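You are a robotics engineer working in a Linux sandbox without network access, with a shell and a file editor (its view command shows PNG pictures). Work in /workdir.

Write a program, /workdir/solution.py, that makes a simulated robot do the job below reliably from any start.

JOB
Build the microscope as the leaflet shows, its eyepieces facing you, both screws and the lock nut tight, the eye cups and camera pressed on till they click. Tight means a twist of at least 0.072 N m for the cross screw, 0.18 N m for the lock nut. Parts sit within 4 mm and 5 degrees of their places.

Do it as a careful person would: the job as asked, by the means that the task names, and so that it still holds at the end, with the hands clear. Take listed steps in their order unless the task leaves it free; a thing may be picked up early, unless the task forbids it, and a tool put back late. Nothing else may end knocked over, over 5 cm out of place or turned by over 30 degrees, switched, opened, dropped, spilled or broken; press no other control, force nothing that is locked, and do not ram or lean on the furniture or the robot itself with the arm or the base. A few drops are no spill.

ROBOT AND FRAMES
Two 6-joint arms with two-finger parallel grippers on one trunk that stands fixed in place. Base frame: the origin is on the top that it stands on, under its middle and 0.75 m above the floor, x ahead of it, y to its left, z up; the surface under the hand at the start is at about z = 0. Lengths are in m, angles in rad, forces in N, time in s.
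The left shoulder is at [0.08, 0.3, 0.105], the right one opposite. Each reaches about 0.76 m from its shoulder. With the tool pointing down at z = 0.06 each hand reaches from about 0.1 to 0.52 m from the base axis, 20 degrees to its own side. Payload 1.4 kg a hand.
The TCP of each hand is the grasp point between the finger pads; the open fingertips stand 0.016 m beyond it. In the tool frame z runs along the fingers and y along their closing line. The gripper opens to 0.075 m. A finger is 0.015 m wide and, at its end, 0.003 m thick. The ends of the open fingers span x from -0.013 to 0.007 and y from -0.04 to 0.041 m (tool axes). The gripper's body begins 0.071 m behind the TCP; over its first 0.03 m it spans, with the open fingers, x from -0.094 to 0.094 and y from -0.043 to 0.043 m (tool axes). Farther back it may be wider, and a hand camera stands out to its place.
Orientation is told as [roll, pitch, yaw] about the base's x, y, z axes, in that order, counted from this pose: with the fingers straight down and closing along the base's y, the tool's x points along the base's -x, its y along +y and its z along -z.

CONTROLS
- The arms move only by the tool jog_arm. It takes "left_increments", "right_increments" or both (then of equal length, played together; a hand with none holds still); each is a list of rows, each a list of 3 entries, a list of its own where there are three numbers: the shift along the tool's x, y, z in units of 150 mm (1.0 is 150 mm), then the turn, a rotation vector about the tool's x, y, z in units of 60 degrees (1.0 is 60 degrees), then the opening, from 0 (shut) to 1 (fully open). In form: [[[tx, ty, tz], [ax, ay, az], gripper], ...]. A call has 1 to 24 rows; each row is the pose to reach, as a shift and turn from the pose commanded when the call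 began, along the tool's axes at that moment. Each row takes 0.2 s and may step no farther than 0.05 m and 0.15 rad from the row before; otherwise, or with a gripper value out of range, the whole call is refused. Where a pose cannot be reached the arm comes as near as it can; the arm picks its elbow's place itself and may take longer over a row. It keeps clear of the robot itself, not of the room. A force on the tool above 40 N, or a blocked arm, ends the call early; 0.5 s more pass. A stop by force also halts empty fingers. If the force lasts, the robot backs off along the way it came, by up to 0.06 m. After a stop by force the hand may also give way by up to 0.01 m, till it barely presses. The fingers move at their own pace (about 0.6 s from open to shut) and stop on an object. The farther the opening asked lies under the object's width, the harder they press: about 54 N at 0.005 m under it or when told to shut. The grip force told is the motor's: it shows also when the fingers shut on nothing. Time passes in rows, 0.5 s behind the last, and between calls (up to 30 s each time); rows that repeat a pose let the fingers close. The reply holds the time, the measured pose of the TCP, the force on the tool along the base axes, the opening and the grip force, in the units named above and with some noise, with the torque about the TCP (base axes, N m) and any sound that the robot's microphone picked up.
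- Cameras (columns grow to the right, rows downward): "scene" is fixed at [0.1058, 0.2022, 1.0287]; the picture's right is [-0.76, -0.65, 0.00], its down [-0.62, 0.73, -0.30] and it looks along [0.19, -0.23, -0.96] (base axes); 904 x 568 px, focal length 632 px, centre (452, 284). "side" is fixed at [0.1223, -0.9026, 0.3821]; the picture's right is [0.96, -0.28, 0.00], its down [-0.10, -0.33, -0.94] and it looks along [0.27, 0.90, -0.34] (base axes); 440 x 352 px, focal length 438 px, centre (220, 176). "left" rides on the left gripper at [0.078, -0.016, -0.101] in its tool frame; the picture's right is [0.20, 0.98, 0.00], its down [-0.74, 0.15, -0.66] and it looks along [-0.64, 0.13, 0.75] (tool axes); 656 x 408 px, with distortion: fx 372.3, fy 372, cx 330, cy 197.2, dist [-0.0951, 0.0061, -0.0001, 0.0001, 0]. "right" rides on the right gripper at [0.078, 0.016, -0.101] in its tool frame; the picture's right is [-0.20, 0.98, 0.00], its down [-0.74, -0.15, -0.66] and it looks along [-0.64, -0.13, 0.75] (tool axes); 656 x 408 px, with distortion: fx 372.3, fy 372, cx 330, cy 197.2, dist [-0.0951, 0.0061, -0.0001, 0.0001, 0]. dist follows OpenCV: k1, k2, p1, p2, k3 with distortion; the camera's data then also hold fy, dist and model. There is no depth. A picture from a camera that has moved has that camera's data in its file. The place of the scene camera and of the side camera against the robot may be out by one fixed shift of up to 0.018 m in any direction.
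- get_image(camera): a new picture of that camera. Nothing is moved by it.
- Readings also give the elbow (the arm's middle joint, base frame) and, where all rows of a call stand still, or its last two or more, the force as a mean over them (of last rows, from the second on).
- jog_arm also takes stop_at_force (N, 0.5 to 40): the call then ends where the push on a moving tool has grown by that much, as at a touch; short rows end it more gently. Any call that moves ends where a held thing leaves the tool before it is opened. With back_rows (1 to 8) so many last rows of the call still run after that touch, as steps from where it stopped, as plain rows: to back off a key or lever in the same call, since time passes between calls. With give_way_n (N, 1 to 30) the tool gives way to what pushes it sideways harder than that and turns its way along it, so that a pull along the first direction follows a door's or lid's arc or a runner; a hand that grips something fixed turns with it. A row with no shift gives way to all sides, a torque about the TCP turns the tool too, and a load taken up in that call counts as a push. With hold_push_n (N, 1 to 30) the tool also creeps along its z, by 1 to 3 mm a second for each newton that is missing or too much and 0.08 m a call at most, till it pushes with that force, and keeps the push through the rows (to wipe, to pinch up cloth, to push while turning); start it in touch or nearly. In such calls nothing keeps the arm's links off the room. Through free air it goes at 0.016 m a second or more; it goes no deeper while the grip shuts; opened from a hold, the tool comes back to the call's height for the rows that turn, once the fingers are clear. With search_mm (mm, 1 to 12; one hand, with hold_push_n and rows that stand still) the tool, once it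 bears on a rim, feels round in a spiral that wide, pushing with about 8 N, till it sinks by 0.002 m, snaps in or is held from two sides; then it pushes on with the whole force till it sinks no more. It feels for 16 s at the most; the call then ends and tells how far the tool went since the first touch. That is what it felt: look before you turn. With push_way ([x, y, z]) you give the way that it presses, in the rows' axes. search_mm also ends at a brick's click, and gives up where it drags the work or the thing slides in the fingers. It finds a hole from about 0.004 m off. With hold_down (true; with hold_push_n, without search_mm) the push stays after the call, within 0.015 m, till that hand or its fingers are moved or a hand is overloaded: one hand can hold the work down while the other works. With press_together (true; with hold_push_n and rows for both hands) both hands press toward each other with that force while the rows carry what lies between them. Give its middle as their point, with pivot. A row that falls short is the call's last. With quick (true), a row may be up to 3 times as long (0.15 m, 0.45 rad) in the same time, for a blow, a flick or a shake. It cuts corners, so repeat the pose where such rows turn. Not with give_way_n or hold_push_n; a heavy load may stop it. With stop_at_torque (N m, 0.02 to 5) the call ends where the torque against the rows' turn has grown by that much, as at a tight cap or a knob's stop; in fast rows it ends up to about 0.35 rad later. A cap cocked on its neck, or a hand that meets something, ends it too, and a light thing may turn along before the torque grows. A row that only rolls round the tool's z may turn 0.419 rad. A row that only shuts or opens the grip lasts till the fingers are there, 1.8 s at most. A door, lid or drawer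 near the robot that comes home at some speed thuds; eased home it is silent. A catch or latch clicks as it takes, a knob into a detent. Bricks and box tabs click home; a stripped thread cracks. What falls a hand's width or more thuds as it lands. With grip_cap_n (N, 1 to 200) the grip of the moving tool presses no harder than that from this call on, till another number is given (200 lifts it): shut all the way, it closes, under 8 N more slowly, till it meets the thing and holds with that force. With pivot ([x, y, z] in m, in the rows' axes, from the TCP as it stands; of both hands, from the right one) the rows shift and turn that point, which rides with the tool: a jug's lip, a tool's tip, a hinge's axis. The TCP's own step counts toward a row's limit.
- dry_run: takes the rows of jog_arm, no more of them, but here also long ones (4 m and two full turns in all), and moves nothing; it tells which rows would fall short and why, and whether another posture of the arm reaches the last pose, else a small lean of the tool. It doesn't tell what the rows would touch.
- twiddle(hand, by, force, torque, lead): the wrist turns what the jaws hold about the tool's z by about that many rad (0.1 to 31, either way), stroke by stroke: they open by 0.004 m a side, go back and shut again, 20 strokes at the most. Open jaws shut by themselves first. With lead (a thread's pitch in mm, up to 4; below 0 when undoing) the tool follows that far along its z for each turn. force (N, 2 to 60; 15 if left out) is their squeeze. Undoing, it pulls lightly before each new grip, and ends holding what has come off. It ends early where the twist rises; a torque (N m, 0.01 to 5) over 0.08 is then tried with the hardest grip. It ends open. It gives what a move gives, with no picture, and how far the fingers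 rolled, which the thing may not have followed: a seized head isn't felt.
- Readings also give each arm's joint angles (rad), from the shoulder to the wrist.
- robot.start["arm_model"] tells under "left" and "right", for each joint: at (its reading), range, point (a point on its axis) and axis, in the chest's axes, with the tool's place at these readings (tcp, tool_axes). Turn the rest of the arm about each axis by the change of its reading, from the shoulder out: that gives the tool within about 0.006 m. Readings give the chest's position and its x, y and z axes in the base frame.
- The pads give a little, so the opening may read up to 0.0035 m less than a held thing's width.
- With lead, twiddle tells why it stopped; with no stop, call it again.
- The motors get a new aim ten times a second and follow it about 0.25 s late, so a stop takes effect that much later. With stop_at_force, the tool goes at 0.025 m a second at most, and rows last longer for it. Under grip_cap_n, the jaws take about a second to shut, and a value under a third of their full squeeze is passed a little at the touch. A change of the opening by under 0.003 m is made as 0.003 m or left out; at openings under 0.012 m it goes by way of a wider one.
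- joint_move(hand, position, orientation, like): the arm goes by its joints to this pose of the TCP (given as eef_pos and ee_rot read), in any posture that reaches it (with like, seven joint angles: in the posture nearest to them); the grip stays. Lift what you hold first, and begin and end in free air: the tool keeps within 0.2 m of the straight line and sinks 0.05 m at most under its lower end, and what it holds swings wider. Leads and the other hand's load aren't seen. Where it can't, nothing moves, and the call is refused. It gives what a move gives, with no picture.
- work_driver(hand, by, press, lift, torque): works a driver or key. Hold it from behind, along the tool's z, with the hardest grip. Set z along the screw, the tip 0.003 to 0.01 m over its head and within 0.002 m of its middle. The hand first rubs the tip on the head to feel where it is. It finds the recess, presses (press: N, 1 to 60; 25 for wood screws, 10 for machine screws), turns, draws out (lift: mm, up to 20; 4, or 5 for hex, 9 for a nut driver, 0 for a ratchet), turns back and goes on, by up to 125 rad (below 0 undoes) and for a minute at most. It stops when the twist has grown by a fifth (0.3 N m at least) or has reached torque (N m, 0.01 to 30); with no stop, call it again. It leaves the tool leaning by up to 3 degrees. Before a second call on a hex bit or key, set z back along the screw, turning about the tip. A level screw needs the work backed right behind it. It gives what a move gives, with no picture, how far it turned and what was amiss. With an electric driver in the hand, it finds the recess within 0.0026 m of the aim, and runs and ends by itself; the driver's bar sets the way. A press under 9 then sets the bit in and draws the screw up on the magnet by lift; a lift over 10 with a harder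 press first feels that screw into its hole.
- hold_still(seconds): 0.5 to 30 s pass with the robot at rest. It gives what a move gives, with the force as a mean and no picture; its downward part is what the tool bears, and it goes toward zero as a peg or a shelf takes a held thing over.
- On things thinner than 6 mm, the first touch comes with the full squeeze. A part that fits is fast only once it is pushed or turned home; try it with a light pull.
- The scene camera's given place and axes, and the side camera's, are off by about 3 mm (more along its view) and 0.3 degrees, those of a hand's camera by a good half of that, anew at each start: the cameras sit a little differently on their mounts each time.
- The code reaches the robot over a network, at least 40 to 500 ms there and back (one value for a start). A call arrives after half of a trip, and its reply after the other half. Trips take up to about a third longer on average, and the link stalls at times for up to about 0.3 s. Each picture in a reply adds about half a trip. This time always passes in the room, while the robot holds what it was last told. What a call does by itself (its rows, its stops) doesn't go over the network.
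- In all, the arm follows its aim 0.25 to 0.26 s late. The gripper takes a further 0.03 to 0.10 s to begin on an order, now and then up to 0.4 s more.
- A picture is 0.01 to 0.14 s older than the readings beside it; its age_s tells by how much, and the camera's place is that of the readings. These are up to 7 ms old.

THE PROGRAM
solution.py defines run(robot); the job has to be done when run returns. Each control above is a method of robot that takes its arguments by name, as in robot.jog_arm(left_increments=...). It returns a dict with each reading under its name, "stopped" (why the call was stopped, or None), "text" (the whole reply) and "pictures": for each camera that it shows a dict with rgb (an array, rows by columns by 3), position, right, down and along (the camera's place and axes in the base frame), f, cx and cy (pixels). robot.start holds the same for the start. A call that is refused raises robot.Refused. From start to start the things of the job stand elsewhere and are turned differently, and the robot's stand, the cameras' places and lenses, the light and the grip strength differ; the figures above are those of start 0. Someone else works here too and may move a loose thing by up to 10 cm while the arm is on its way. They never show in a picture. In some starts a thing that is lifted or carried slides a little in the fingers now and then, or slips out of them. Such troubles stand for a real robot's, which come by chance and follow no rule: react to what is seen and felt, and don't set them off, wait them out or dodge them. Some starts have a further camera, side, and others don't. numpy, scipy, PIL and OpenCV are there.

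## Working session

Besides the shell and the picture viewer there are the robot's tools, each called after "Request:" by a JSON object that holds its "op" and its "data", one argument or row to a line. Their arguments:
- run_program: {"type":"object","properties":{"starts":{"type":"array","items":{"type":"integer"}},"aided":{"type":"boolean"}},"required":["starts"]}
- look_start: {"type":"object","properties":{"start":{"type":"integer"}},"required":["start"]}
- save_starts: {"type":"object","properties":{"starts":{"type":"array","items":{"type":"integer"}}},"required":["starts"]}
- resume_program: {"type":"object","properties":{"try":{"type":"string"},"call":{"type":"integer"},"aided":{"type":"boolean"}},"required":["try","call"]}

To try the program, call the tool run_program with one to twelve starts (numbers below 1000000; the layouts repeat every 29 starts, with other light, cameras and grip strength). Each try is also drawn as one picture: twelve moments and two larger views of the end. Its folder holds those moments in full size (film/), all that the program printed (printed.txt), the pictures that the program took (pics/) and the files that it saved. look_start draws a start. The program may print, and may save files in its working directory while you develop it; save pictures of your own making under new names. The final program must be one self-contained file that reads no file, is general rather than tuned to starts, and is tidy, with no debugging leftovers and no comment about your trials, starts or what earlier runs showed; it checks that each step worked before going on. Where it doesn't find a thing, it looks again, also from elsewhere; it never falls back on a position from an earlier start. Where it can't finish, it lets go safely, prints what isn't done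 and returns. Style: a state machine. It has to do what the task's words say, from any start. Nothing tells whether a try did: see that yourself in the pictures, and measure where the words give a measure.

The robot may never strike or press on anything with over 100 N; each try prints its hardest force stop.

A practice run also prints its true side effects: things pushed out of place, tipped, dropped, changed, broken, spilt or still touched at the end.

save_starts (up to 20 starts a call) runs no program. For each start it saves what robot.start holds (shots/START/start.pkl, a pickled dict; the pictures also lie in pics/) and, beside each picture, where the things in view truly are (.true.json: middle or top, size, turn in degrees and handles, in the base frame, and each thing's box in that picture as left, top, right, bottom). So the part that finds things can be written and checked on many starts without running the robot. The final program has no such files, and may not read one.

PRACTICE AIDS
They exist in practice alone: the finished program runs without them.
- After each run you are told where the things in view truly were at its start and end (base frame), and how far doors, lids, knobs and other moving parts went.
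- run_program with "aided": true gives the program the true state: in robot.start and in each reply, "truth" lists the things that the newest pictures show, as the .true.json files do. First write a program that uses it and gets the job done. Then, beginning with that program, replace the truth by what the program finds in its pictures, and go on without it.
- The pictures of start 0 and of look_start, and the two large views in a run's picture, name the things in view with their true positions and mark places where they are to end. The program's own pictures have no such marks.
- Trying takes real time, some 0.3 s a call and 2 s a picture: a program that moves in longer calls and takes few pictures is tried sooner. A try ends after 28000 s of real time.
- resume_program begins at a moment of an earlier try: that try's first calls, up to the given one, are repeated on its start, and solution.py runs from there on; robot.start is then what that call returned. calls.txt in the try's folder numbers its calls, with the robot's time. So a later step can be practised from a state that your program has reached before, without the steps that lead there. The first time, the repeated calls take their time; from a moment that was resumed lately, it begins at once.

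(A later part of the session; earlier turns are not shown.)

```bash
cd /workdir; cat src/n_base.py src/o_job.py
```

```text
from m_turn import *
# ---------------------------------------------------------------------------------------------
# Turning the base on the table. The fingertips pinch the low frame that takes the column's foot.

FRAME_GRIPS = pinch((0, 60, 18), ENDS, 47, spots=((-6, 16), (7, 16)), leans=(0, 12, 24))
BASE_RIM = np.array([(x, y, 12, 11) for x in np.linspace(-69.5, 69.5, 9) for y in np.linspace(-89.5, 89.5, 11)]) * MM


def misheading(base):
    """The turn that makes the base face the robot."""
    return (math.pi / 2 - yaw_of(base.T)) % (2 * math.pi) - math.pi


class Facing:
    OPENING = 63 * MM

    def __init__(self, hands):
        self.hands, self.world, self.base = hands, hands.world, hands.world.base
        self.loose = self.world.movable()
        self.planner = Planner(self.world, self.base, self.loose)
        options = [(self.cost(poses), poses) for poses in self.courses()]
        cost, self.poses = min(options, key=lambda option: option[0])
        if cost == math.inf:
            raise Stuck("there is no room to turn the base")
        self.hand, self.grip, self.count = max(self.holds(), key=lambda hold: hold[2] - 5 * hold[1].lean * DEG - (hold[0] == "left"))

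    def courses(self):
        """Lists of poses by which the base first slides, then turns."""
        T, angle = self.base.T, misheading(self.base)
        for x in (0.32, 0.34, 0.36, np.clip(T[0, 3], 0.31, 0.37)):
            for dy in (0, -0.02, 0.02, -0.04, 0.04):
                way = np.array([x - T[0, 3], dy, 0])
                slid = [pose(way * s) @ T for s in np.linspace(0, 1, round(norm(way) / 0.01) + 1)]
                for turn in [angle] + [angle - math.copysign(2 * math.pi, angle)] * (abs(angle) > 2.5):
                    yield slid + [slid[-1] @ rz(a) for a in np.linspace(0, turn, int(abs(turn) / 0.08) + 2)[1:]]

    def swept(self, poses):
        return np.vstack([moved(T, BASE_RIM) for T in poses[::-2]])

    def cost(self, poses):
        balls = self.swept(poses)
        room = min(self.world.table.distances(balls[:, :3] + UP * 0.015).min() - 0.011,
                   *(shape.distance(apply(inv(T), balls[:, :3])).min() - 0.011 for shape, T in self.planner.others + ROBOT))
        return math.inf if room < 6 * MM else sum(touches(thing, balls, 0.012) for thing in self.loose) + 0.05 * len(poses) + 0.03 / room

    def holds(self):
        """For each hand and grip, through how many of the poses it can go."""
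        for hand in HANDS:
            for grip in FRAME_GRIPS:
                if apply(grip.T, TIP_CORNERS)[:, 2].min() > 17.9 * MM:
                    poses = [[shift(0, 0, z) @ T @ grip.T for z in (0, APPROACH)] for T in self.poses]
                    free = [all(self.planner.strain(hand, T) < math.inf for T in pair)
                            and self.planner.crowding(hand, pair, self.OPENING) < math.inf for pair in poses]
                    yield hand, grip, (free + [False]).index(False)

    def clearing(self):
        """An errand that takes a part out of the way of the base or the hand, if one is in it."""
        tool = self.world.tools[self.hand]
        balls = np.vstack([self.swept(self.poses)] + [tool.balls(tool.rough_joints(T @ self.grip.T), self.OPENING) for T in self.poses[:self.count:2]])
        things = [thing for thing in self.loose if touches(thing, balls, 0.01)]
        errand = removal(self.world, things, balls)
        if self.count < 4 or things and not errand:
            raise Stuck("there is no room to turn the base")
        return errand

    def stroke(self):
        """Takes the base as far along its course as the hand can go."""
        arm, base, grip = self.hands.use(self.hand), self.base, self.grip.T
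        arm.travel(arm.joints_for(shift(0, 0, APPROACH) @ base.T @ grip), self.OPENING)
        for height in (15 * MM, 4 * MM):
            if not self.hands.look(arm.hand).shows(base):
                raise Lost(base)
            arm.glide([shift(0, 0, height) @ base.T @ grip], 5 * MM)
            arm.settle(shift(0, 0, height) @ base.T @ grip, 1 * MM)
        arm.glide([shift(0, 0, -0.8 * MM) @ base.T @ grip], 2 * MM)
        width = arm.grip(0, 200)
        note("base grip", width, arm.force, self.count, len(self.poses))
        if abs(width - self.grip.width) < 4 * MM:
            held = inv(base.T) @ arm.tool.T @ shift(0, 0, 0.5 * MM)
            arm.glide([T @ held for T in self.poses[1:self.count]], 0.011)
            note("base turned", arm.tool.width, arm.force, np.array(arm.reply[arm.hand + "_wrist_torque"]), twist(inv(self.poses[self.count - 1] @ held) @ arm.tool.T))
            T = arm.tool.T @ inv(held)
            base.put(shift(*T[:2, 3], 0) @ rz(yaw_of(T)), 3 * MM, 3)
            arm.glide([arm.tool.T])
        arm.grip(self.OPENING)
        arm.glide([shift(0, 0, APPROACH) @ arm.tool.T], 8 * MM)
        if not self.hands.look(arm.hand).shows(base):
            raise Lost(base)
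from n_base import *
# ---------------------------------------------------------------------------------------------
# The job, as a state machine. Each state is a method that gives the next one.


class Job:
    MOST_TROUBLES, MOST_ERRANDS, MOST_TRIES = 12, 25, 4

    def __init__(self, robot):
        self.robot, self.hands = robot, Hands(robot)
        self.world = self.hands.world
        self.built, self.tries, self.undone = {"base": self.world.base}, collections.Counter(), []
        self.errand = self.trouble = None
        self.troubles = self.errands = 0
        self.state = self.survey

    @property
    def step(self):
        return next((step for step in STEPS if step.name not in self.built), None)

    @property
    def carrier(self):
        return self.built[self.step.carrier]

    @property
    def parts(self):
        """The things that may serve for the step in hand."""
        return [thing for thing in self.world.things if thing.kind is self.step.kind and thing not in self.built.values()]

    @property
    def fitted(self):
        """The part that has been put in its place but not yet accepted."""
        return next((thing for thing in self.parts if thing.known and thing.parent is self.carrier), None)

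    @property
    def askew(self):
        """The first step whose part may have spun out of line."""
        for step in STEPS:
            thing = self.built.get(step.name)
            if step.spins and thing and self.tries["straightening", step.name] < self.MOST_TRIES:
                if abs(step.offset(thing)[5]) + math.sqrt(thing.doubt(thing.parent)[5, 5]) > 3 * DEG:
                    return step
        return None

    def run(self):
        while self.state:
            try:
                self.state = self.state()
            except (Trouble, self.robot.Refused) as trouble:
                note("TROUBLE", trouble)
                self.trouble, self.troubles = trouble, self.troubles + getattr(trouble, "weight", 1)
                self.state = self.recover if self.troubles < self.MOST_TROUBLES else self.give_up
            checkpoint(self)

    def survey(self):
        self.hands.survey()
        return self.plan

    def plan(self):
        world, step = self.world, self.step
        self.need([world.base])
        if len(self.built) == 1 and abs(misheading(world.base)) > 16 * DEG and self.errands < self.MOST_ERRANDS:
            return self.face
        if self.askew:
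            return self.straighten
        if step is None:
            return self.finish
        if self.fitted:
            return self.check
        self.need(self.parts)
        errand = step.thread and self.errands < 4 and Turning(self.hands, step, self.carrier, self.parts[0]).clearing()
        return self.start(errand or Fetching(world, step, self.carrier).errand(self.errands < 3))

    def need(self, things):
        if not any(thing.known for thing in things):
            self.hands.find(things[:1], things[0].T[:2, 3])
            if not things[0].known:
                raise Stuck("no %s is found" % things[0].kind.name)

    def start(self, errand):
        self.errand, self.errands = errand, self.errands + 1
        if errand is None or self.errands > self.MOST_ERRANDS:
            raise Stuck("there is no way to get at the %s" % self.step.name)
        note("errand", self.step.name, errand.thing.kind.name, errand.fits, desc(errand.pick), desc(errand.goal), errand.goal.T[:2, 3])
        return self.take

    def face(self):
        """Turns the base to face the robot, once the parts round it are cleared away."""
        facing = Facing(self.hands)
        errand = facing.clearing()
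        if errand:
            return self.start(errand)
        self.errands += 1
        facing.stroke()
        return self.plan

    def take(self):
        self.hands.pick(self.errand.thing, self.errand.pick)
        return self.fit if self.errand.fits else self.set_down

    def set_down(self):
        self.hands.put(self.errand.goal)
        return self.plan

    def fit(self):
        fitting = Fitting(self.hands, self.step, self.carrier, self.errand.goal)
        fitting.insert()
        fitting.let_go()
        self.trouble = None
        return self.check

    def check(self):
        """Looks whether the part sits in its place. One that doesn't is taken off and fitted anew."""
        step, thing = self.step, self.fitted
        self.hands.examine(thing, step)
        if self.askew:
            return self.straighten
        offset = step.offset(thing)
        if offset[2] > step.highest or norm(offset[3:5]) > (12 if step.thread else 4) * DEG:
            thing.attach(None)
            thing.rise = (self.carrier.T @ step.seat)[:3, 2] * (max(step.depth - offset[2], 0) + HOVER)
            raise Trouble("the %s is not home" % step.name)
        if step.clicks and not self.world.clicked:
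            return self.press
        return self.turn if step.thread else self.accept

    def press(self):
        step, thing = self.step, self.fitted
        self.tries["pressing", step.name] += 1
        if self.tries["pressing", step.name] > self.MOST_TRIES:
            self.undone.append("the click of the " + step.name)
            return self.accept
        Pressing(self.hands, step, thing).run()
        thing.loosen(spread(0.7 * MM, 0.1))
        return self.check

    def turn(self):
        Turning(self.hands, self.step, self.carrier, self.fitted).run(self.trouble is not None)
        return self.accept

    def accept(self):
        step, thing = self.step, self.fitted
        step.seat_in_belief(thing)
        self.built[step.name], self.trouble, self.troubles, self.errands = thing, None, 0, 0
        self.world.refused.clear()
        self.tries.clear()
        return self.plan

    def straighten(self):
        step = self.askew
        thing = self.built[step.name]
        self.tries["straightening", step.name] += 1
        self.hands.examine(thing, step, 1)
        stance = abs(step.offset(thing)[5]) > 2 * DEG and turning_stance(self.world, thing)
        note("straighten", step.name, step.offset(thing), stance and desc(stance))
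        if stance:
            self.hands.seize(thing, stance)
            fitting = Fitting(self.hands, step, self.built[step.carrier], stance)
            fitting.straighten()
            fitting.let_go()
            self.hands.examine(thing, step, 1)
            step.seat_in_belief(thing)
        return self.plan

    def recover(self):
        if isinstance(self.trouble, Lost):
            self.seek(self.trouble.thing)
        elif isinstance(self.trouble, Stuck):
            self.world.refused.clear()
            self.hands.look_round()
        self.empty_hands()
        return self.plan

    def seek(self, thing):
        if thing not in self.built.values() or len(self.built) == 1:
            self.hands.forget(thing)
            self.hands.find([thing], thing.T[:2, 3])

    def empty_hands(self):
        """Puts a held part back where it came from; a built one is let go where it is."""
        for arm in self.hands.arms.values():
            step = next((step for step in STEPS if arm.held and self.built.get(step.name) is arm.held), None)
            if step:
                arm.held.attach(self.built[step.carrier])
                arm.grip(min(arm.tool.width + 7 * MM, FULL))
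            elif arm.held:
                self.hands.put_away(arm, self.errand.pick)

    def give_up(self):
        for action in (self.empty_hands, self.hands.lower_and_open, self.hands.park_both):
            with contextlib.suppress(Trouble, self.robot.Refused):
                action()
        print("Stopped because %s." % self.trouble)
        return self.report

    def finish(self):
        self.hands.park_both()
        return self.report

    def report(self):
        for step in STEPS:
            if step.name not in self.built:
                self.undone.append("the " + step.name)
            elif step.spins and abs(step.offset(self.built[step.name])[5]) > 5 * DEG:
                self.undone.append("the heading of the " + step.name)
        print("Not done: %s." % ", ".join(self.undone) if self.undone else "The microscope is built.")


def run(robot):
    Job(robot).run()


def checkpoint(job):
    pass
```

```bash
cd /workdir; cat src/c_parts.py src/g_world.py
```

```text
from b_shape import *
# ---------------------------------------------------------------------------------------------
# The kit. Each part stands on its z = 0; its front is toward -y.

UP = np.array([0.0, 0, 1])
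DOWN = np.diag([-1.0, 1, -1, 1])
LEANS = (0, 10, 20, 27, 33, 39, 45, 51, 57, 64, 72)


class Grip:
    """The tool's pose in a part's frame, and the width between the pads. They shut on a soft part only by squash."""

    def __init__(self, T, width, cost, lean, squash):
        self.T, self.width, self.cost, self.lean, self.squash = T, width, cost, lean, squash


def pinch(point, headings, width, cost=0.0, spots=((-1, 6),), leans=LEANS, frame=np.eye(4), squash=0.0):
    """Grips that close on a point of a part. A heading is the way the fingers lean; they close across it.

    A spot is the place (x, z) on the pads, in the tool frame, that meets the point."""
    return [Grip(frame @ mm(*point) @ rz(heading * DEG) @ ry(-lean * DEG) @ DOWN @ rz(flip) @ mm(-x, 0, -z),
                 width * MM, cost + 0.01 * z, lean, squash * MM)
            for heading in headings for lean in leans for flip in (0, math.pi) for x, z in spots]


class Kind:
    """A kind of thing: its shape, how many turns leave it alike (0: all), its mass and its grips.

    gap is how near the fingers may come to other things when they take it."""

    def __init__(self, name, solids, folds, mass=0.0, grips=(), step=1.5, rests=(np.eye(4),), gap=0.8, blur=0.35):
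        self.name, self.shape, self.folds, self.mass, self.gap = name, Shape(solids, step, blur), folds, mass, gap * MM
        self.grips, self.rests, self.colour = list(grips), rests, solids[0].colour
        self.colours = [2 * solid.colour + side for solid in solids[:2] for side in (0, 1)]
        self.turns = [rz(2 * math.pi * k / (folds or 24)) for k in range(folds or 24)]
        self.skin = np.vstack([solid.skin(6 * self.shape.step) for solid in solids])
        self.sizes = np.array([0.12 if self.colour in (STEEL, PINE) else 0.55, 2.0]) * self.shape.radius


def dots(z, d, x, y=0):
    """A pair of dark holes in a face."""
    return [Solid(BLACK, (z - 1, z + 0.05), d=d, at=(s * x, y), weight=3, ends=(1,)) for s in (1, -1)]


def sleeve(colour, height):
    return Solid(colour, (0, height), box=(36, 32), hole=(24.5, 20.5), bevel=0.6)


SIDES, ENDS, ROUND = (90, -90), (0, 180), range(0, 360, 30)
TIPS = ((0, 12), (4, 12.5), (-3, 12.5))
CORNERS_OF_PADS = ((0, 13), (4, 13.5), (-3, 13.5))
LYING = mm(0, 0, 2.5) @ ry(83.5 * DEG)
OCULAR = mm(0, -43.5, 52) @ rx(45 * DEG)

BASE = Kind("base", [
    Solid(WHITE, (2.7, 18), box=(160, 200), corner=10.5, bevel=1.1),
    Solid(WHITE, (18, 21), d=69.5, bore=60.4, at=(0, -30), weight=0.5),
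    Solid(WHITE, (18, 21), box=(91, 47), hole=(84.4, 40.3), at=(0, 60), weight=0.5), *dots(18, 4.2, 32, 60),
    *(Solid(GREY, (18, 28.8), d=5, at=(x, -6), bevel=1) for x in (46, -46))], 1, 1.0, step=2.5)
DISC = Kind("stage disc", [Solid(BLACK, (0, 7), d=60, bevel=0.5), Solid(BLACK, (2, 3), d=60.1, ends=(1,))], 0, 0.03,
            pinch((0, 0, 5.5), [0], 60, spots=((0, 13.7), (4, 14), (-3, 14))))
CLIP = Kind("stage clip", [
    Solid(STEEL, (0, 17), d=12, bevel=0.4), Solid(BLACK, (16, 17.05), d=4.8, weight=2, ends=(1,)),
    Solid(STEEL, (7.4, 8.2), box=(29, 8.1), at=(19.5, 0), ends=(1,))], 1, 0.01,
    pinch((0, 0, 11), ENDS, 12, spots=((0, 9),)) + pinch((0, 0, 14), ROUND, 12, 0.3, TIPS[:1]), step=1)
COLUMN = Kind("column", [
    Solid(STEEL, (0, 8), box=(84, 40), bevel=0.3, ends=(1,)), Solid(STEEL, (8, 165.5), box=(24, 20), bevel=0.4),
    Solid(STEEL, (165.5, 178.6), d=7.5, bevel=0.8), *dots(8, 5.2, 32)], 2, 0.4,
    [g for z, cost in ((150, 1.2), (115, 0.9), (80, 0.2), (50, 0))
     for g in pinch((0, 0, z), [0], 20, cost) + pinch((0, 0, z), [90], 24, cost)], step=2)
SCREW = Kind("screw", [Solid(STEEL, (0, 15), d=5, bevel=0.6), Solid(STEEL, (15, 18.9), d=8.6, bevel=0.9)], 0, 0.004,
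             pinch((0, 0, 16.7), [0], 8.6, spots=CORNERS_OF_PADS, leans=LEANS + (83.5, 95, 105, 115, 125, 135))
             + pinch((9.4, 0, 3.2), [90], 19, 2.0, ((0, 13.8), (5, 14.2), (-4, 14.2)), frame=inv(LYING)),
             step=0.8, rests=[LYING], gap=-0.3, blur=0.9)
LONG = Kind("long spacer", [sleeve(BLACK, 70)], 2, 0.06,
            [g for ahead in (0, -8) for g in pinch((ahead, 0, 60), [0], 32) + pinch((0, ahead, 60), [90], 36)])
LAMP = Kind("ring lamp", [
    sleeve(GREY, 20), Solid(GREY, (0, 13.5), box=(22, 32), at=(0, -31.5), bevel=0.5),
    Solid(GREY, (0, 16), d=90, bore=56, at=(0, -90), bevel=0.5),
    Solid(YELLOW, (15, 16.1), d=78, bore=68, at=(0, -90), weight=0.6)], 1, 0.15,
    [g for y in (-4, -10) for g in pinch((0, y, 13), SIDES, 36, spots=((0, 9),), leans=LEANS + (16, 24))]
    + [g for x in (36.5, -36.5) for g in pinch((x, -90, 10), SIDES, 17, 1.0, ((0, 10),))]
    + pinch((0, -126.5, 10), ENDS, 17, 1.5, ((0, 10),)), step=2)
SHORT = Kind("short spacer", [sleeve(RED, 20)], 2, 0.02,
             [g for ahead in (0, -8) for point, heading, width in (((ahead, 0, 13), 0, 32), ((0, ahead, 13), 90, 36))
              for g in pinch(point, [heading], width, spots=((-1, 9),))])
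FOCUS = Kind("focus arm", [
    sleeve(WHITE, 50), Solid(WHITE, (0, 46), box=(38, 39), at=(0, -36.7), bevel=3),
    Solid(WHITE, (0, 15.8), d=64, bore=51, at=(0, -90), bevel=0.5),
    *(Solid(BLACK, (18.8, 33), d=32.4, frame=mm(0, -36.8, 24.3) @ ry(a * DEG), bevel=1) for a in SIDES)], 1, 0.25,
    pinch((0, -37, 27), SIDES, 66, spots=((-1, 4),)) + pinch((0, -2, 38), SIDES, 36, 0.2))
NUT = Kind("lock nut", [Solid(BLACK, (0, 17), d=32.3, bevel=1)], 0, 0.02, pinch((0, 0, 9), [0], 32, spots=((0, 11),)))
BARREL = Kind("zoom barrel", [
    Solid(BLACK, (0, 43.7), d=49.3, bevel=1), Solid(WHITE, (43.7, 56), d=58.3, bevel=0.5),
    Solid(BLACK, (56, 74.2), d=58.6, bevel=0.3), Solid(WHITE, (74.2, 91.5), d=58.3, bevel=2),
    Solid(STEEL, (91.5, 101.8), d=35.8, bevel=1), Solid(LENS, (101, 101.9), d=23.7, ends=(1,))], 0, 0.3,
    pinch((0, 0, 78), [0], 58))
HEAD = Kind("binocular head", [
    Solid(WHITE, (0, 37.8), box=(56.5, 52.5), at=(0, 6.5), bevel=2), Solid(STEEL, (37.8, 47.7), d=20, at=(0, 14.5), bevel=1),
    Solid(WHITE, (-48, -28), box=(92, 27), frame=OCULAR, bevel=2), Solid(WHITE, (0, 18), box=(56.4, 20), at=(0, -23.5), bevel=1),
    *(Solid(BLACK, (-28, 0), d=28.2, bore=23.6, at=(x, 0), frame=OCULAR, bevel=0.3) for x in (31, -31))], 1, 0.25,
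    pinch((0, 18, 27), SIDES, 56) + pinch((0, 14.5, 43.5), ROUND, 20, 0.5, TIPS[:1])
    + [g for x in (31, -31) for g in pinch((x, 0, -14), ROUND, 28.2, 1.0, leans=(0, 20, 39, 57, 75, 90), frame=OCULAR)])
EYEPIECE = Kind("eyepiece", [
    Solid(STEEL, (0, 20), d=23, bevel=0.6), Solid(BLACK, (20, 44.3), d=27.6, bevel=1.2),
    Solid(YELLOW, (25.2, 27.8), d=27.9, weight=0.5), Solid(LENS, (43, 44.5), d=18, ends=(1,))], 0, 0.03,
    pinch((0, 0, 34), [0], 27.6))
CUP = Kind("eye cup", [Solid(BLUE, (0, 16), d=34, bore=27.7, bevel=1), Solid(BLUE, (10, 12), d=28.6, bore=19.6)], 0, 0.01,
           pinch((0, 0, 9), [0], 34, spots=((0, 10),), squash=2.7), blur=0.6)
TUBE = Kind("camera tube", [Solid(STEEL, (0, 33.7), d=30, bevel=1), Solid(BLACK, (33.7, 41), d=21.6, bevel=1)], 0, 0.04,
            pinch((0, 0, 23), [0], 30))
CAMERA = Kind("camera", [
    Solid(BLUE, (8, 44.5), box=(40.6, 40.6), bevel=2), Solid(BLACK, (0, 8), d=30, bevel=0.5),
    Solid(BLACK, (43, 44.6), box=(15.8, 5.7), weight=2, ends=(1,))], 2, 0.05, pinch((0, 0, 30), (0, 90), 40))

BLOCK = Kind("wooden block", [Solid(PINE, (0, 11.3), box=(64, 24), bevel=0.4), *dots(11.3, 4.9, 18)], 2)
LEAFLET = Kind("leaflet", [Solid(PAPER, (0, 297), box=(2, 420), frame=ry(30 * DEG)),
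                           Solid(PAPER, (0, 1.5), box=(150, 420), at=(80, 0), weight=0)], 1, step=6)
STAND = Shape([Solid(BLACK, (0, 40), d=120), Solid(BLACK, (0, 900), d=50)], 50)
TRUNK = Shape([Solid(BLACK, (100, 1100), d=240, at=(-100, 0))], 50)
ARM_FOOT = Shape([Solid(BLACK, (0, 22), box=(80, 204)), Solid(BLACK, (0, 150), d=110)], 50)


class Thread:
    """A thread's travel and pitch, the twist that shows it is tight, the squeeze, and the fingertips' height on its head."""

    def __init__(self, travel, pitch, twist, squeeze, over):
        self.travel, self.pitch, self.twist, self.squeeze, self.over = travel * MM, pitch * MM, twist, squeeze, over * MM


class Step:
    """A part's place on another one, how deep it goes into or over it, and how far short the hand may let go.

    A part that spins is free to turn in its seat."""

    def __init__(self, name, kind, carrier, seat, depth, short=0.0, thread=None, clicks=False, spins=False):
        self.name, self.kind, self.carrier, self.seat = name, kind, carrier, seat
        self.depth, self.short, self.thread, self.clicks, self.spins = depth * MM, short * MM, thread, clicks, spins
        self.highest = thread.travel + 4 * MM if thread else 3.5 * MM if clicks else 2.2 * MM
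        self.play = spread(0.25 * MM, np.array([0.3, 0.3, 4 if spins else 0.7 if kind.folds else 0.1]))

    def offset(self, thing):
        """How far a thing on the carrier is off its place."""
        return min((twist(inv(self.seat @ turn) @ thing.local) for turn in self.kind.turns), key=lambda x: abs(x[5]))

    def seat_in_belief(self, thing):
        thing.measure(thing.parent, -self.offset(thing) * (1, 1, 1, 1, 1, bool(self.kind.folds)), self.play)
        thing.play = self.play


SWING = math.atan2(24, 46)
STEPS = [
    Step("stage disc", DISC, "base", mm(0, -30, 18), 3, short=1.5),
    Step("left clip", CLIP, "base", mm(-46, -6, 18) @ rz(-SWING), 11, spins=True),
    Step("right clip", CLIP, "base", mm(46, -6, 18) @ rz(math.pi + SWING), 11, spins=True),
    Step("column", COLUMN, "base", mm(0, 60, 18), 3),
    Step("left screw", SCREW, "base", mm(-32, 60, 11), 15, 7.5, Thread(5, 0.8, 0.08, 55, -1.6)),
    Step("right screw", SCREW, "base", mm(32, 60, 11), 15, 7.5, Thread(5, 0.8, 0.08, 55, -1.6)),
    Step("long spacer", LONG, "column", mm(0, 0, 8), 157.5),
    Step("ring lamp", LAMP, "column", mm(0, 0, 78), 87.5),
    Step("short spacer", SHORT, "column", mm(0, 0, 98), 67.5),
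    Step("focus arm", FOCUS, "column", mm(0, 0, 118), 47.5),
    Step("lock nut", NUT, "column", mm(0, 0, 168), 10.6, 9, Thread(9, 1.25, 0.2, 30, 4)),
    Step("zoom barrel", BARREL, "focus arm", mm(0, -90, -28), 44),
    Step("binocular head", HEAD, "zoom barrel", mm(0, 0, 91.7), 10, spins=True),
    Step("left eyepiece", EYEPIECE, "binocular head", OCULAR @ mm(-31, 0, -20), 20),
    Step("right eyepiece", EYEPIECE, "binocular head", OCULAR @ mm(31, 0, -20), 20),
    Step("left eye cup", CUP, "binocular head", OCULAR @ mm(-31, 0, 16), 8, clicks=True),
    Step("right eye cup", CUP, "binocular head", OCULAR @ mm(31, 0, 16), 8, clicks=True),
    Step("camera tube", TUBE, "binocular head", mm(0, 14.5, 37.8), 10),
    Step("camera", CAMERA, "binocular head", mm(0, 14.5, 71.5), 7.5, clicks=True, spins=True),
]
from f_belief import *
# ---------------------------------------------------------------------------------------------
# The things on the table, followed from picture to picture.

HOVER = 17 * MM


def on_table(T, metres, degrees):
    """The covariance of a thing that rests on the table and may slide and turn there."""
    A = adjoint(inv(T) @ shift(T[0, 3], T[1, 3], 0))
    return A @ spread((metres, metres, 0.05 * MM), np.array([0.03, 0.03, degrees])) @ A.T


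def loosely(shape, metres, degrees):
    """The covariance of a thing that may shift any way and turn about its middle."""
    A = adjoint(pose(shape.centre))
    return A @ spread(metres, degrees) @ A.T


class Thing(Frame):
    """A part or fixture.

    grain is the finest pixel size at which its kind has been checked, play how it may move in its seat,
    and rise the way by which it comes free."""

    def __init__(self, belief, kind):
        super().__init__(belief, None, np.eye(4), np.zeros((6, 6)))
        self.kind, self.shape, self.known, self.grain = kind, kind.shape, False, math.inf
        self.play, self.rise = np.zeros((6, 6)), UP * HOVER

    @property
    def loose(self):
        return self.parent is None and not any(getattr(other, "parent", None) is self for other in self.belief.members)

    def put(self, T, metres, degrees):
        self.reset(None, T, on_table(T, metres, degrees if self.kind.folds or T[2, 2] < 0.9 else 0.1))
        self.known, self.rise = True, UP * HOVER

    def relabel(self, T):
        """Takes a pose that leaves the thing alike as its pose."""
        A, P = adjoint(inv(T) @ self.T), self.belief.P
        self.local = self.local @ inv(self.T) @ T
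        P[self.slot] = A @ P[self.slot]
        P[:, self.slot] = P[:, self.slot] @ A.T

    def nudged(self):
        """The covariance of an unnoticed push or slip."""
        if self.parent is None:
            return on_table(self.T, 5 * MM, 6 if self.kind.folds or self.T[2, 2] < 0.9 else 0.1)
        return loosely(self.shape, 3 * MM, np.array([4, 4, 6 if self.kind.folds else 0.1]))


class View:
    """A picture, the camera that took it, and how well each thing was seen in it."""

    def __init__(self, picture, camera):
        self.picture, self.camera = picture, camera
        self.quality, self.amount = {}, {}

    def shows(self, thing):
        return self.quality.get(thing, 0.0) > SEEN

    def lacks(self, thing):
        return thing in self.quality and self.amount[thing] > 20 and not self.shows(thing)


SEEN = 0.45
ROBOT = [(STAND, np.eye(4))] + [(ARM_FOOT, shift(x, y, 0)) for x, y, _ in ROOT.values()]


def note(*words):
    pass


def desc(stance):
    return ""


class Table:
    """A map of where the table has been seen bare, and where something unknown lies on it."""

    CELL, CORNER, SIZE, CLUTTER = 5 * MM, np.array([-0.06, -0.9]), (160, 300), 0.028

    def __init__(self):
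        self.points = np.c_[np.indices(self.SIZE).reshape(2, -1).T * self.CELL + self.CORNER, np.zeros(np.prod(self.SIZE))]
        self.bare, self.taken = np.zeros(self.SIZE, bool), np.zeros(self.SIZE, bool)
        self.room = np.ones(self.SIZE)

    def spacing(self, mask):
        return cv2.distanceTransform(mask.astype(np.uint8), cv2.DIST_L2, 5).clip(0, 200) * self.CELL

    def mark(self, bare, taken, things):
        named = np.zeros(self.SIZE, np.uint8)
        for thing in things:
            cells = (apply(thing.T, thing.kind.skin)[:, :2] - self.CORNER) / self.CELL
            cv2.fillConvexPoly(named, cv2.convexHull(np.round(cells[:, ::-1]).astype(np.int32)), 1)
        self.bare |= bare.reshape(self.SIZE)
        self.taken = (self.taken | taken.reshape(self.SIZE)) & (self.spacing(named == 0) > 0.02)
        self.room = self.spacing(self.bare | ~self.taken)

    def distances(self, points):
        """How far points are from the table and from the unknown things on it."""
        i, j = np.clip(np.round((points[:, :2] - self.CORNER) / self.CELL).astype(int), 0, np.array(self.SIZE) - 1).T
        return np.minimum(points[:, 2], np.hypot(self.room[i, j], np.maximum(points[:, 2] - self.CLUTTER, 0)))

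    def clear_points(self, radius):
        x, y, _ = self.points.T
        return self.points[(self.spacing(self.bare).ravel() > radius) & (x > 0.05) & (x < 0.62)][::3]


class World:
    def __init__(self, start):
        self.belief = Belief()
        self.tools = {hand: Tool(self.belief, hand, inverse(hand, told_pose(start, hand))) for hand in HANDS}
        self.cameras = {hand: tool.camera for hand, tool in self.tools.items()}
        self.cameras["scene"] = Frame(self.belief, None, camera_pose(start["pictures"]["scene"]), spread(10 * MM, 0.5))
        self.things = [Thing(self.belief, kind) for kind in [BASE, *(step.kind for step in STEPS), BLOCK, LEAFLET, LEAFLET]]
        self.base, self.table, self.refused, self.clicked = self.things[0], Table(), [], False
        self.rng = np.random.default_rng(0)
        self.blanks = {hand: Picture(start["pictures"][hand]) for hand in HANDS}

    def listen(self, reply):
        self.clicked |= any(line.startswith("heard") and ("click" in line or "snap" in line) for line in reply["text"].splitlines())

    def refuses(self, hand, q):
        """Whether an attempt has failed at about these joint angles."""
        return any(hand == other and np.abs(q - p).max() < 0.2 for other, p in self.refused)

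    def known(self):
        return [thing for thing in self.things if thing.known]

    def movable(self):
        return [thing for thing in self.known() if thing.loose and thing.kind.grips]

    def built(self):
        return [thing for thing in self.known() if thing is self.base or isinstance(thing.parent, Thing)]

    def may_hold(self, place):
        """Whether a place is near enough to the base for a part of its kit to lie there."""
        return abs(place[1] - self.base.T[1, 3]) < 0.52 if self.base.known else place[1] < 0.45

    def unknown_height(self):
        """How high the tallest part stands that has not been found."""
        return max([t.shape.high[2] for t in self.things[:-3] if not t.known], default=0.0)

    def hide_fingers(self, picture, hand, opening):
        for hull in finger_hulls(hand, opening):
            picture.cover(apply(inv(self.cameras[hand].local), hull), 4, picture.free)

    def blank(self, hand, opening):
        """A picture that only tells which part of a hand camera's view the fingers leave free."""
        picture = copy.copy(self.blanks[hand])
        picture.free = picture.free.copy()
        self.hide_fingers(picture, hand, opening)
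        return picture

    def view(self, data, name):
        """Makes a view of a camera's picture, with the robot masked out."""
        picture, camera = Picture(data), self.cameras[name]
        back = inv(camera.T)
        for hand, tool in self.tools.items():
            if hand == name:
                self.hide_fingers(picture, hand, tool.width)
            else:
                picture.cover_balls(moved(back, tool.balls(tool.q, tool.width)))
        return View(picture, camera)

    def fit(self, view, thing, extra=0.0):
        back = inv(view.camera.T)
        bodies = [(t.shape, t.T) for t in [thing] + [t for t in view.amount if t is not thing and t.known]] + ROBOT
        return Fit(view.picture, [(shape, back @ T) for shape, T in bodies], thing.doubt(view.camera) + extra)

    def observe(self, view, thing, steady=False):
        """Fits a thing to a view and corrects the belief by it. A steady thing is sought farther off only if it isn't seen."""
        best, tool = self.fit(view, thing), view.camera.parent
        view.amount[thing] = best.amount
        if best.amount < 6:
            return
        if best.solve().quality < (SEEN if steady else 0.7) and best.amount > 15 and not isinstance(thing.parent, Thing):
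            wide = self.fit(view, thing, thing.nudged()).solve()
            moves = best.edges.jacobian(view.picture, best.guess) @ (wide.x - best.x)
            if wide.quality > max(best.quality + 0.15, 0.7 if steady else 0.55) and np.abs(moves).max() > 2.5:
                note("  nudged", thing.kind.name, best.quality, wide.quality, wide.x)
                thing.loosen(thing.nudged())
                if tool and not any(view.shows(t) and t.parent is not tool for t in view.quality):
                    tool.loosen(6 * tool.wobble())
                best = wide
        view.quality[thing] = best.quality if best.misfit < 40 else 0.0
        if view.shows(thing):
            self.belief.observe(thing.against(view.camera)[1], *best.information())

    def seek(self, view, thing, poses, doubt):
        """Tries a thing that is seen badly at other poses against its parent."""
        local, found = thing.local, [(max(0.55, view.quality.get(thing, 0.0) + 0.15), None)]
        for thing.local in poses:
            fit = self.fit(view, thing, doubt)
            if fit.amount > 15:
                found.append((fit.solve().quality, thing.local @ nudge(fit.x)))
        quality, T = max(found, key=lambda f: f[0])
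        thing.local = local if T is None else T
        note("  sought", thing.kind.name, view.quality.get(thing), max([f[0] for f in found[1:]], default=0), twist(inv(local) @ thing.local))
        if T is not None:
            thing.loosen(doubt)
            self.observe(view, thing)

    def follow(self, view, steady=None):
        """Fits the known things to a view, the plainest first."""
        back = inv(view.camera.T)
        view.amount = {t: 0.0 for t in self.known() if view.picture.may_show(apply(back @ t.T, t.shape.centre), t.shape.radius)}
        amounts = {t: self.fit(view, t).amount * (3 if t.kind is BASE else 1) for t in view.amount if t.kind is not LEAFLET}
        for thing in sorted(amounts, key=lambda t: -amounts[t]):
            self.observe(view, thing, thing is steady)
        return view
```

```bash
cd /workdir; cat src/i_plan.py
```

```text
from h_space import *
# ---------------------------------------------------------------------------------------------
# Choosing grips, and places on the table to change them.

APPROACH = 40 * MM
BODY_GAP, JOINT_GAP = 4 * MM, 0.07
LOW_POINTS = np.array([(x * MM, y * MM, z * MM, 1) for x, z in ((7, 16), (-6, 16), (-94, -59), (90, -100)) for y in (3, -3)]).T


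class Stance:
    """A hand at a part: the part's pose, the grip, the way in which the open hand comes and goes, and the poses it passes."""

    def __init__(self, hand, T, grip, way, opening, poses, cost):
        self.hand, self.T, self.grip, self.way, self.opening, self.poses = hand, T, grip, way, opening, poses
        self.cost = cost + grip.cost + 0.15 * (hand == "left")


def cheapest(options):
    return sorted(filter(None, options), key=lambda option: option.cost)


@functools.lru_cache(None)
def sound_grips(kind):
    """The grips in which nothing but the pads meets the part."""
    def sound(grip):
        balls = moved(grip.T, hand_balls("right", grip.width + 2.5 * MM))
        d = kind.shape.distance(balls[:, :3]) - balls[:, 3] * (balls[:, 3] > 5 * MM)
        return d.min() > 0 and d[2 * len(FINGER):].min() > BODY_GAP
    return [grip for grip in kind.grips if sound(grip)]


class Planner:
    """Plans the handling of one thing. The things in ignored count as taken away."""

    def __init__(self, world, thing, ignored=()):
        self.world, self.thing, self.kind = world, thing, thing.kind
        self.others = [(t.shape, t.T) for t in world.known() if t is not thing and t not in ignored]
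        self.spaces = {hand: Space(world, hand, self.others, True) for hand in HANDS}
        self.grips = sound_grips(self.kind)

    def strain(self, hand, T):
        """What a tool pose costs the joints; infinite where they don't reach it."""
        q = self.world.tools[hand].rough_joints(T)
        room = joint_room(q)
        if room < JOINT_GAP or self.world.refuses(hand, q):
            return math.inf
        return 0.03 / room + 0.1 * abs(q[4]) + 0.05 * abs(q[5]) + 0.2 * max(1.1 - q[2], 0)

    def near(self, hand, T):
        return norm(apply(T, self.kind.shape.centre) - ROOT[hand]) < 0.76 + self.kind.shape.radius

    def crowding(self, hand, poses, opening):
        """What the nearness of things costs along these tool poses; infinite where the hand meets one."""
        space, worst = self.spaces[hand], 0.0
        for T in poses:
            q = space.tool.rough_joints(T)
            if joint_room(q) < JOINT_GAP - 0.03:
                return math.inf
            finger, body, _ = space.gaps(q, opening, T=T)
            if finger < self.kind.gap or body < BODY_GAP:
                return math.inf
            worst = max(worst, 0.3 * MM / (finger - self.kind.gap + 0.8 * MM) + 3 * MM / body)
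        return worst

    def reaches(self, hand, T, grip, rise):
        """The part's like poses in which a hand reaches a grip over the table, with the strain; the easiest first."""
        poses = T @ np.array(self.kind.turns)
        tips = (poses @ grip.T)[:, 2] @ (LOW_POINTS + np.outer((0, grip.width / 2, 0, 0), np.sign(LOW_POINTS[1])))
        found = []
        for P in poses[tips.min(1) > self.kind.gap - 0.5 * MM]:
            strain = self.strain(hand, P @ grip.T)
            if strain < math.inf:
                found.append((strain + self.strain(hand, pose(rise) @ P @ grip.T), P))
        return sorted((option for option in found if option[0] < math.inf), key=lambda option: option[0])

    def stance(self, hand, T, grip, rise, options=None):
        """The best way to stand at the part in pose T, from where it can be raised by the vector rise."""
        for strain, P in options or self.reaches(hand, T, grip, rise):
            tool = P @ grip.T
            lifted = [pose(rise * s) @ tool for s in np.linspace(0, 1, int(norm(rise) / 0.02) + 2)]
            cost = self.crowding(hand, lifted, grip.width)
            for gape in (16 * MM, 7 * MM) if cost < math.inf else ():
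                opening = min(grip.width + gape, 75 * MM)
                for way in (-tool[:3, 2], unit(UP - tool[:3, 2]), UP):
                    poses = [pose(way * APPROACH * s) @ tool for s in (0, 0.3, 0.6, 1)]
                    balls = np.vstack([moved(inv(P) @ X, hand_balls(hand, opening)) for X in poses])
                    if (self.kind.shape.distance(balls[:, :3]) - balls[:, 3]).min() > 1.5 * MM:
                        coming = self.crowding(hand, poses, opening)
                        if coming < math.inf:
                            return Stance(hand, P, grip, way, opening, lifted + poses, strain / 2 + max(cost, coming) + 2 * MM / gape)
        return None

    def picks(self, hand, T, grips, most, rise=UP * HOVER):
        """Up to so many stances from which the part in pose T can be lifted, the best first."""
        found = []
        reached = [(grip, self.reaches(hand, T, grip, rise)) for grip in grips if self.near(hand, T)]
        for grip, options in sorted((r for r in reached if r[1]), key=lambda r: r[0].cost + r[1][0][0] / 2):
            found += filter(None, [self.stance(hand, T, grip, rise, options)])
            if len(found) == most:
                break
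        return cheapest(found)

    def all_picks(self):
        return cheapest(s for hand in HANDS for s in self.picks(hand, self.thing.T, self.grips, 8, self.thing.rise))

    def in_place(self):
        """The stances at a part that is only to be turned or pressed where it sits."""
        return cheapest(s for hand in HANDS for s in self.picks(hand, self.thing.T, self.grips, 16, UP * MM))

    def blindness(self, stance, step):
        """How unsure the hand's camera leaves the end of a part that hangs over its seat."""
        T = stance.T @ shift(0, 0, step.depth - step.short + 4 * MM)
        tool, picture = T @ stance.grip.T, self.world.blank(stance.hand, stance.grip.width)
        back = inv(tool @ MOUNT[stance.hand])
        bodies = [(self.kind.shape, T)] + [(t.shape, t.T) for t in self.world.built()]
        seen, firmness = [(shape, back @ X) for shape, X in bodies], np.zeros((2, 6, 6))
        for k, (shape, X) in enumerate(seen):
            if picture.may_show(apply(X, shape.centre), shape.radius):
                edges = Edges(picture, seen, k)
                J = edges.jacobian(picture, X) @ adjoint(inv(bodies[k][1]) @ T)
                firmness[min(k, 1)] += (J.T * edges.weight * edges.plain) @ J * 0.2
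        A = adjoint(inv(T) @ tool)
        priors = [A @ spread(metres, degrees) @ A.T for metres, degrees in ((1 * MM, 2), (2 * MM, 0.5))]
        doubt = sum(np.linalg.inv(np.linalg.inv(P) + H) for P, H in zip(priors, firmness))
        return math.sqrt(doubt[0, 0] + doubt[1, 1])

    def fittings(self, hand, seat, step, grips):
        """The stances at which the part can be brought home to its seat, the best first."""
        rise = seat[:3, 2] * (step.depth - step.short + HOVER)
        found = list(filter(None, [self.stance(hand, seat @ shift(0, 0, step.short), grip, rise) for grip in grips if self.near(hand, seat)]))
        for stance in found:
            stance.blind = self.blindness(stance, step)
            stance.cost += stance.blind / MM
        return cheapest(found)

    def spots(self, near):
        """Free places on the table, the nearest to a point and the roomiest first."""
        size = min(self.kind.shape.high[:2] - self.kind.shape.centre[:2])
        points = self.world.table.clear_points(size + 0.015)
        balls = np.c_[points[:, :2], np.full(len(points), 0.08), np.zeros(len(points))]
        room = np.full(len(points), 0.09)
        for shape, T in self.others + ROBOT:
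            for z in (0.004, 0.03):
                balls[:, 2] = z
                room = np.minimum(room, shape.distance(apply(inv(T), balls[:, :3])) + (0.0 if shape.high[2] > 0.03 else 0.01))
        order = np.argsort(np.linalg.norm(points[:, :2] - near[:2], axis=1) - 3 * room)
        spots = []
        for p in points[order[room[order] > size + 0.02]]:
            if all(norm(p - other) > 0.035 for other in spots):
                spots.append(p)
        return spots

    def rests(self, spot):
        """The poses in which the part can stand on a spot with room round it."""
        count = 12 // (self.kind.folds or (1 if self.kind.rests[0][2, 2] < 0.9 else 12))
        centre = self.kind.shape.centre * (1, 1, 0)
        poses = [pose(spot) @ rz(k * math.pi / 6) @ self.kind.rests[0] @ pose(-centre) for k in range(count)]
        skin = np.c_[self.kind.skin, np.zeros(len(self.kind.skin))]
        return [T for T in poses if self.spaces["right"].distances(moved(shift(0, 0, 0.02) @ T, skin)).min() > 0.012
                and min(shape.distance(apply(inv(X) @ T, self.kind.skin)).min() for shape, X in self.others) > 0.012]

    def transfer(self, picks, spots, onward=()):
        """An errand that sets the part down on a spot, such that it can be taken from there for one of the onward stances."""
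        for spot in spots[:60]:
            found = []
            for T in self.rests(spot):
                puts = ((pick, self.stance(pick.hand, T, pick.grip, UP * HOVER)) for pick in picks)
                later = cheapest(s for hand in HANDS for s in self.picks(hand, T, [o.grip for o in onward if o.hand == hand], 1))
                pick, put = next((pair for pair in puts if pair[1]), (None, None)) if later or not onward else (None, None)
                if put:
                    found.append(Errand(self.thing, pick, put, False, sum(s.cost for s in later[:1])))
            if found:
                return cheapest(found)[0]
        return None


class Errand:
    """A thing to pick up, and the stance in which it is fitted or else set down."""

    def __init__(self, thing, pick, goal, fits, cost=0.0):
        self.thing, self.pick, self.goal, self.fits, self.cost = thing, pick, goal, fits, pick.cost + goal.cost + cost


class Fetching:
    """Chooses the next errand for a step: the fitting itself, a change of grip, or clearing something away."""

    def __init__(self, world, step, carrier):
        self.world, self.step, self.seat = world, step, carrier.T @ step.seat
        self.loose = world.movable()
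        self.planners = [Planner(world, thing) for thing in self.loose if thing.kind is step.kind]

    def fittings(self, planner):
        return cheapest(s for hand in HANDS for s in planner.fittings(hand, self.seat, self.step, planner.grips))

    def direct(self, planner, fittings):
        goals = {(s.hand, s.grip): s for s in fittings}
        return cheapest(Errand(planner.thing, pick, goals[hand, pick.grip], True) for hand in HANDS
                        for pick in planner.picks(hand, planner.thing.T, [s.grip for s in fittings if s.hand == hand], 6, planner.thing.rise))

    def regrip(self, planner, onward):
        spots = planner.spots((planner.thing.T[:3, 3] + self.world.base.T[:3, 3]) / 2)
        return cheapest([planner.transfer(planner.all_picks, spots, onward)] if planner.all_picks else [])

    def errand(self, choosy):
        """A choosy search changes the grip where that gives a clearly better fitting."""
        fittings = [self.fittings(planner) for planner in self.planners]
        if not any(fittings):
            return clearing(self.world, self.fittings(Planner(self.world, self.planners[0].thing, self.loose)))
        for slack in (0.6, math.inf) if choosy else (math.inf,):
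            for way in (self.direct, self.regrip):
                found = cheapest(errand for planner, options in zip(self.planners, fittings) if options
                                 for errand in way(planner, [s for s in options if s.cost < options[0].cost + slack]))
                if found:
                    return found[0]
        for planner in self.planners:
            errand = clearing(self.world, Planner(self.world, planner.thing, self.loose).all_picks, [planner.thing])
            if errand:
                return errand
        return None


def turning_stance(world, thing):
    """A stance from which a part can be turned in its seat: at an eye cup on it, or else at the part itself."""
    for handle in [t for t in world.built() if t.parent is thing and t.kind is CUP] + [thing]:
        for stance in Planner(world, handle).in_place():
            grip = copy.copy(stance.grip)
            if handle is not thing:
                grip.T, stance.T = inv(thing.T) @ stance.T @ grip.T, thing.T
            if handle is thing or abs(grip.T[0, 1]) > 0.8:
                stance.grip = grip
                return stance
    return None


def clearing(world, stances, kept=(), depth=2):
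    """An errand that takes a part out of the way of one of these stances."""
    options = []
    for stance in stances:
        tool = world.tools[stance.hand]
        balls = np.vstack([tool.balls(tool.rough_joints(T), stance.opening) for T in stance.poses])
        things = [t for t in world.movable() if t not in kept and touches(t, balls, BODY_GAP)]
        if things:
            options.append((len(things) + 0.5 * stance.cost, things, balls))
    for _, things, balls in sorted(options, key=lambda option: option[0])[:4]:
        errand = removal(world, things, balls, kept, depth)
        if errand:
            return errand
    return None


def touches(thing, balls, gap):
    return (thing.shape.distance(apply(inv(thing.T), balls[:, :3])) - balls[:, 3]).min() < gap


def removal(world, things, balls, kept=(), depth=2):
    """An errand that moves one of these things to where it is clear of the balls, or that makes room for doing so."""
    for thing in things:
        planner, size = Planner(world, thing), thing.shape.radius + 0.02
        low = np.vstack([balls[balls[:, 2] - balls[:, 3] < thing.shape.high[2] + 0.02][::5], (*world.base.T[:3, 3], 0.15)])
        spots = [p for p in planner.spots(thing.T[:3, 3]) if (np.linalg.norm(low[:, :2] - p[:2], axis=1) - low[:, 3]).min() > size]
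        errand = planner.all_picks and planner.transfer(planner.all_picks, spots)
        if errand:
            return errand
    for thing in things if depth else ():
        errand = clearing(world, Planner(world, thing, world.movable()).all_picks, [*kept, thing], depth - 1)
        if errand:
            return errand
    return None
```

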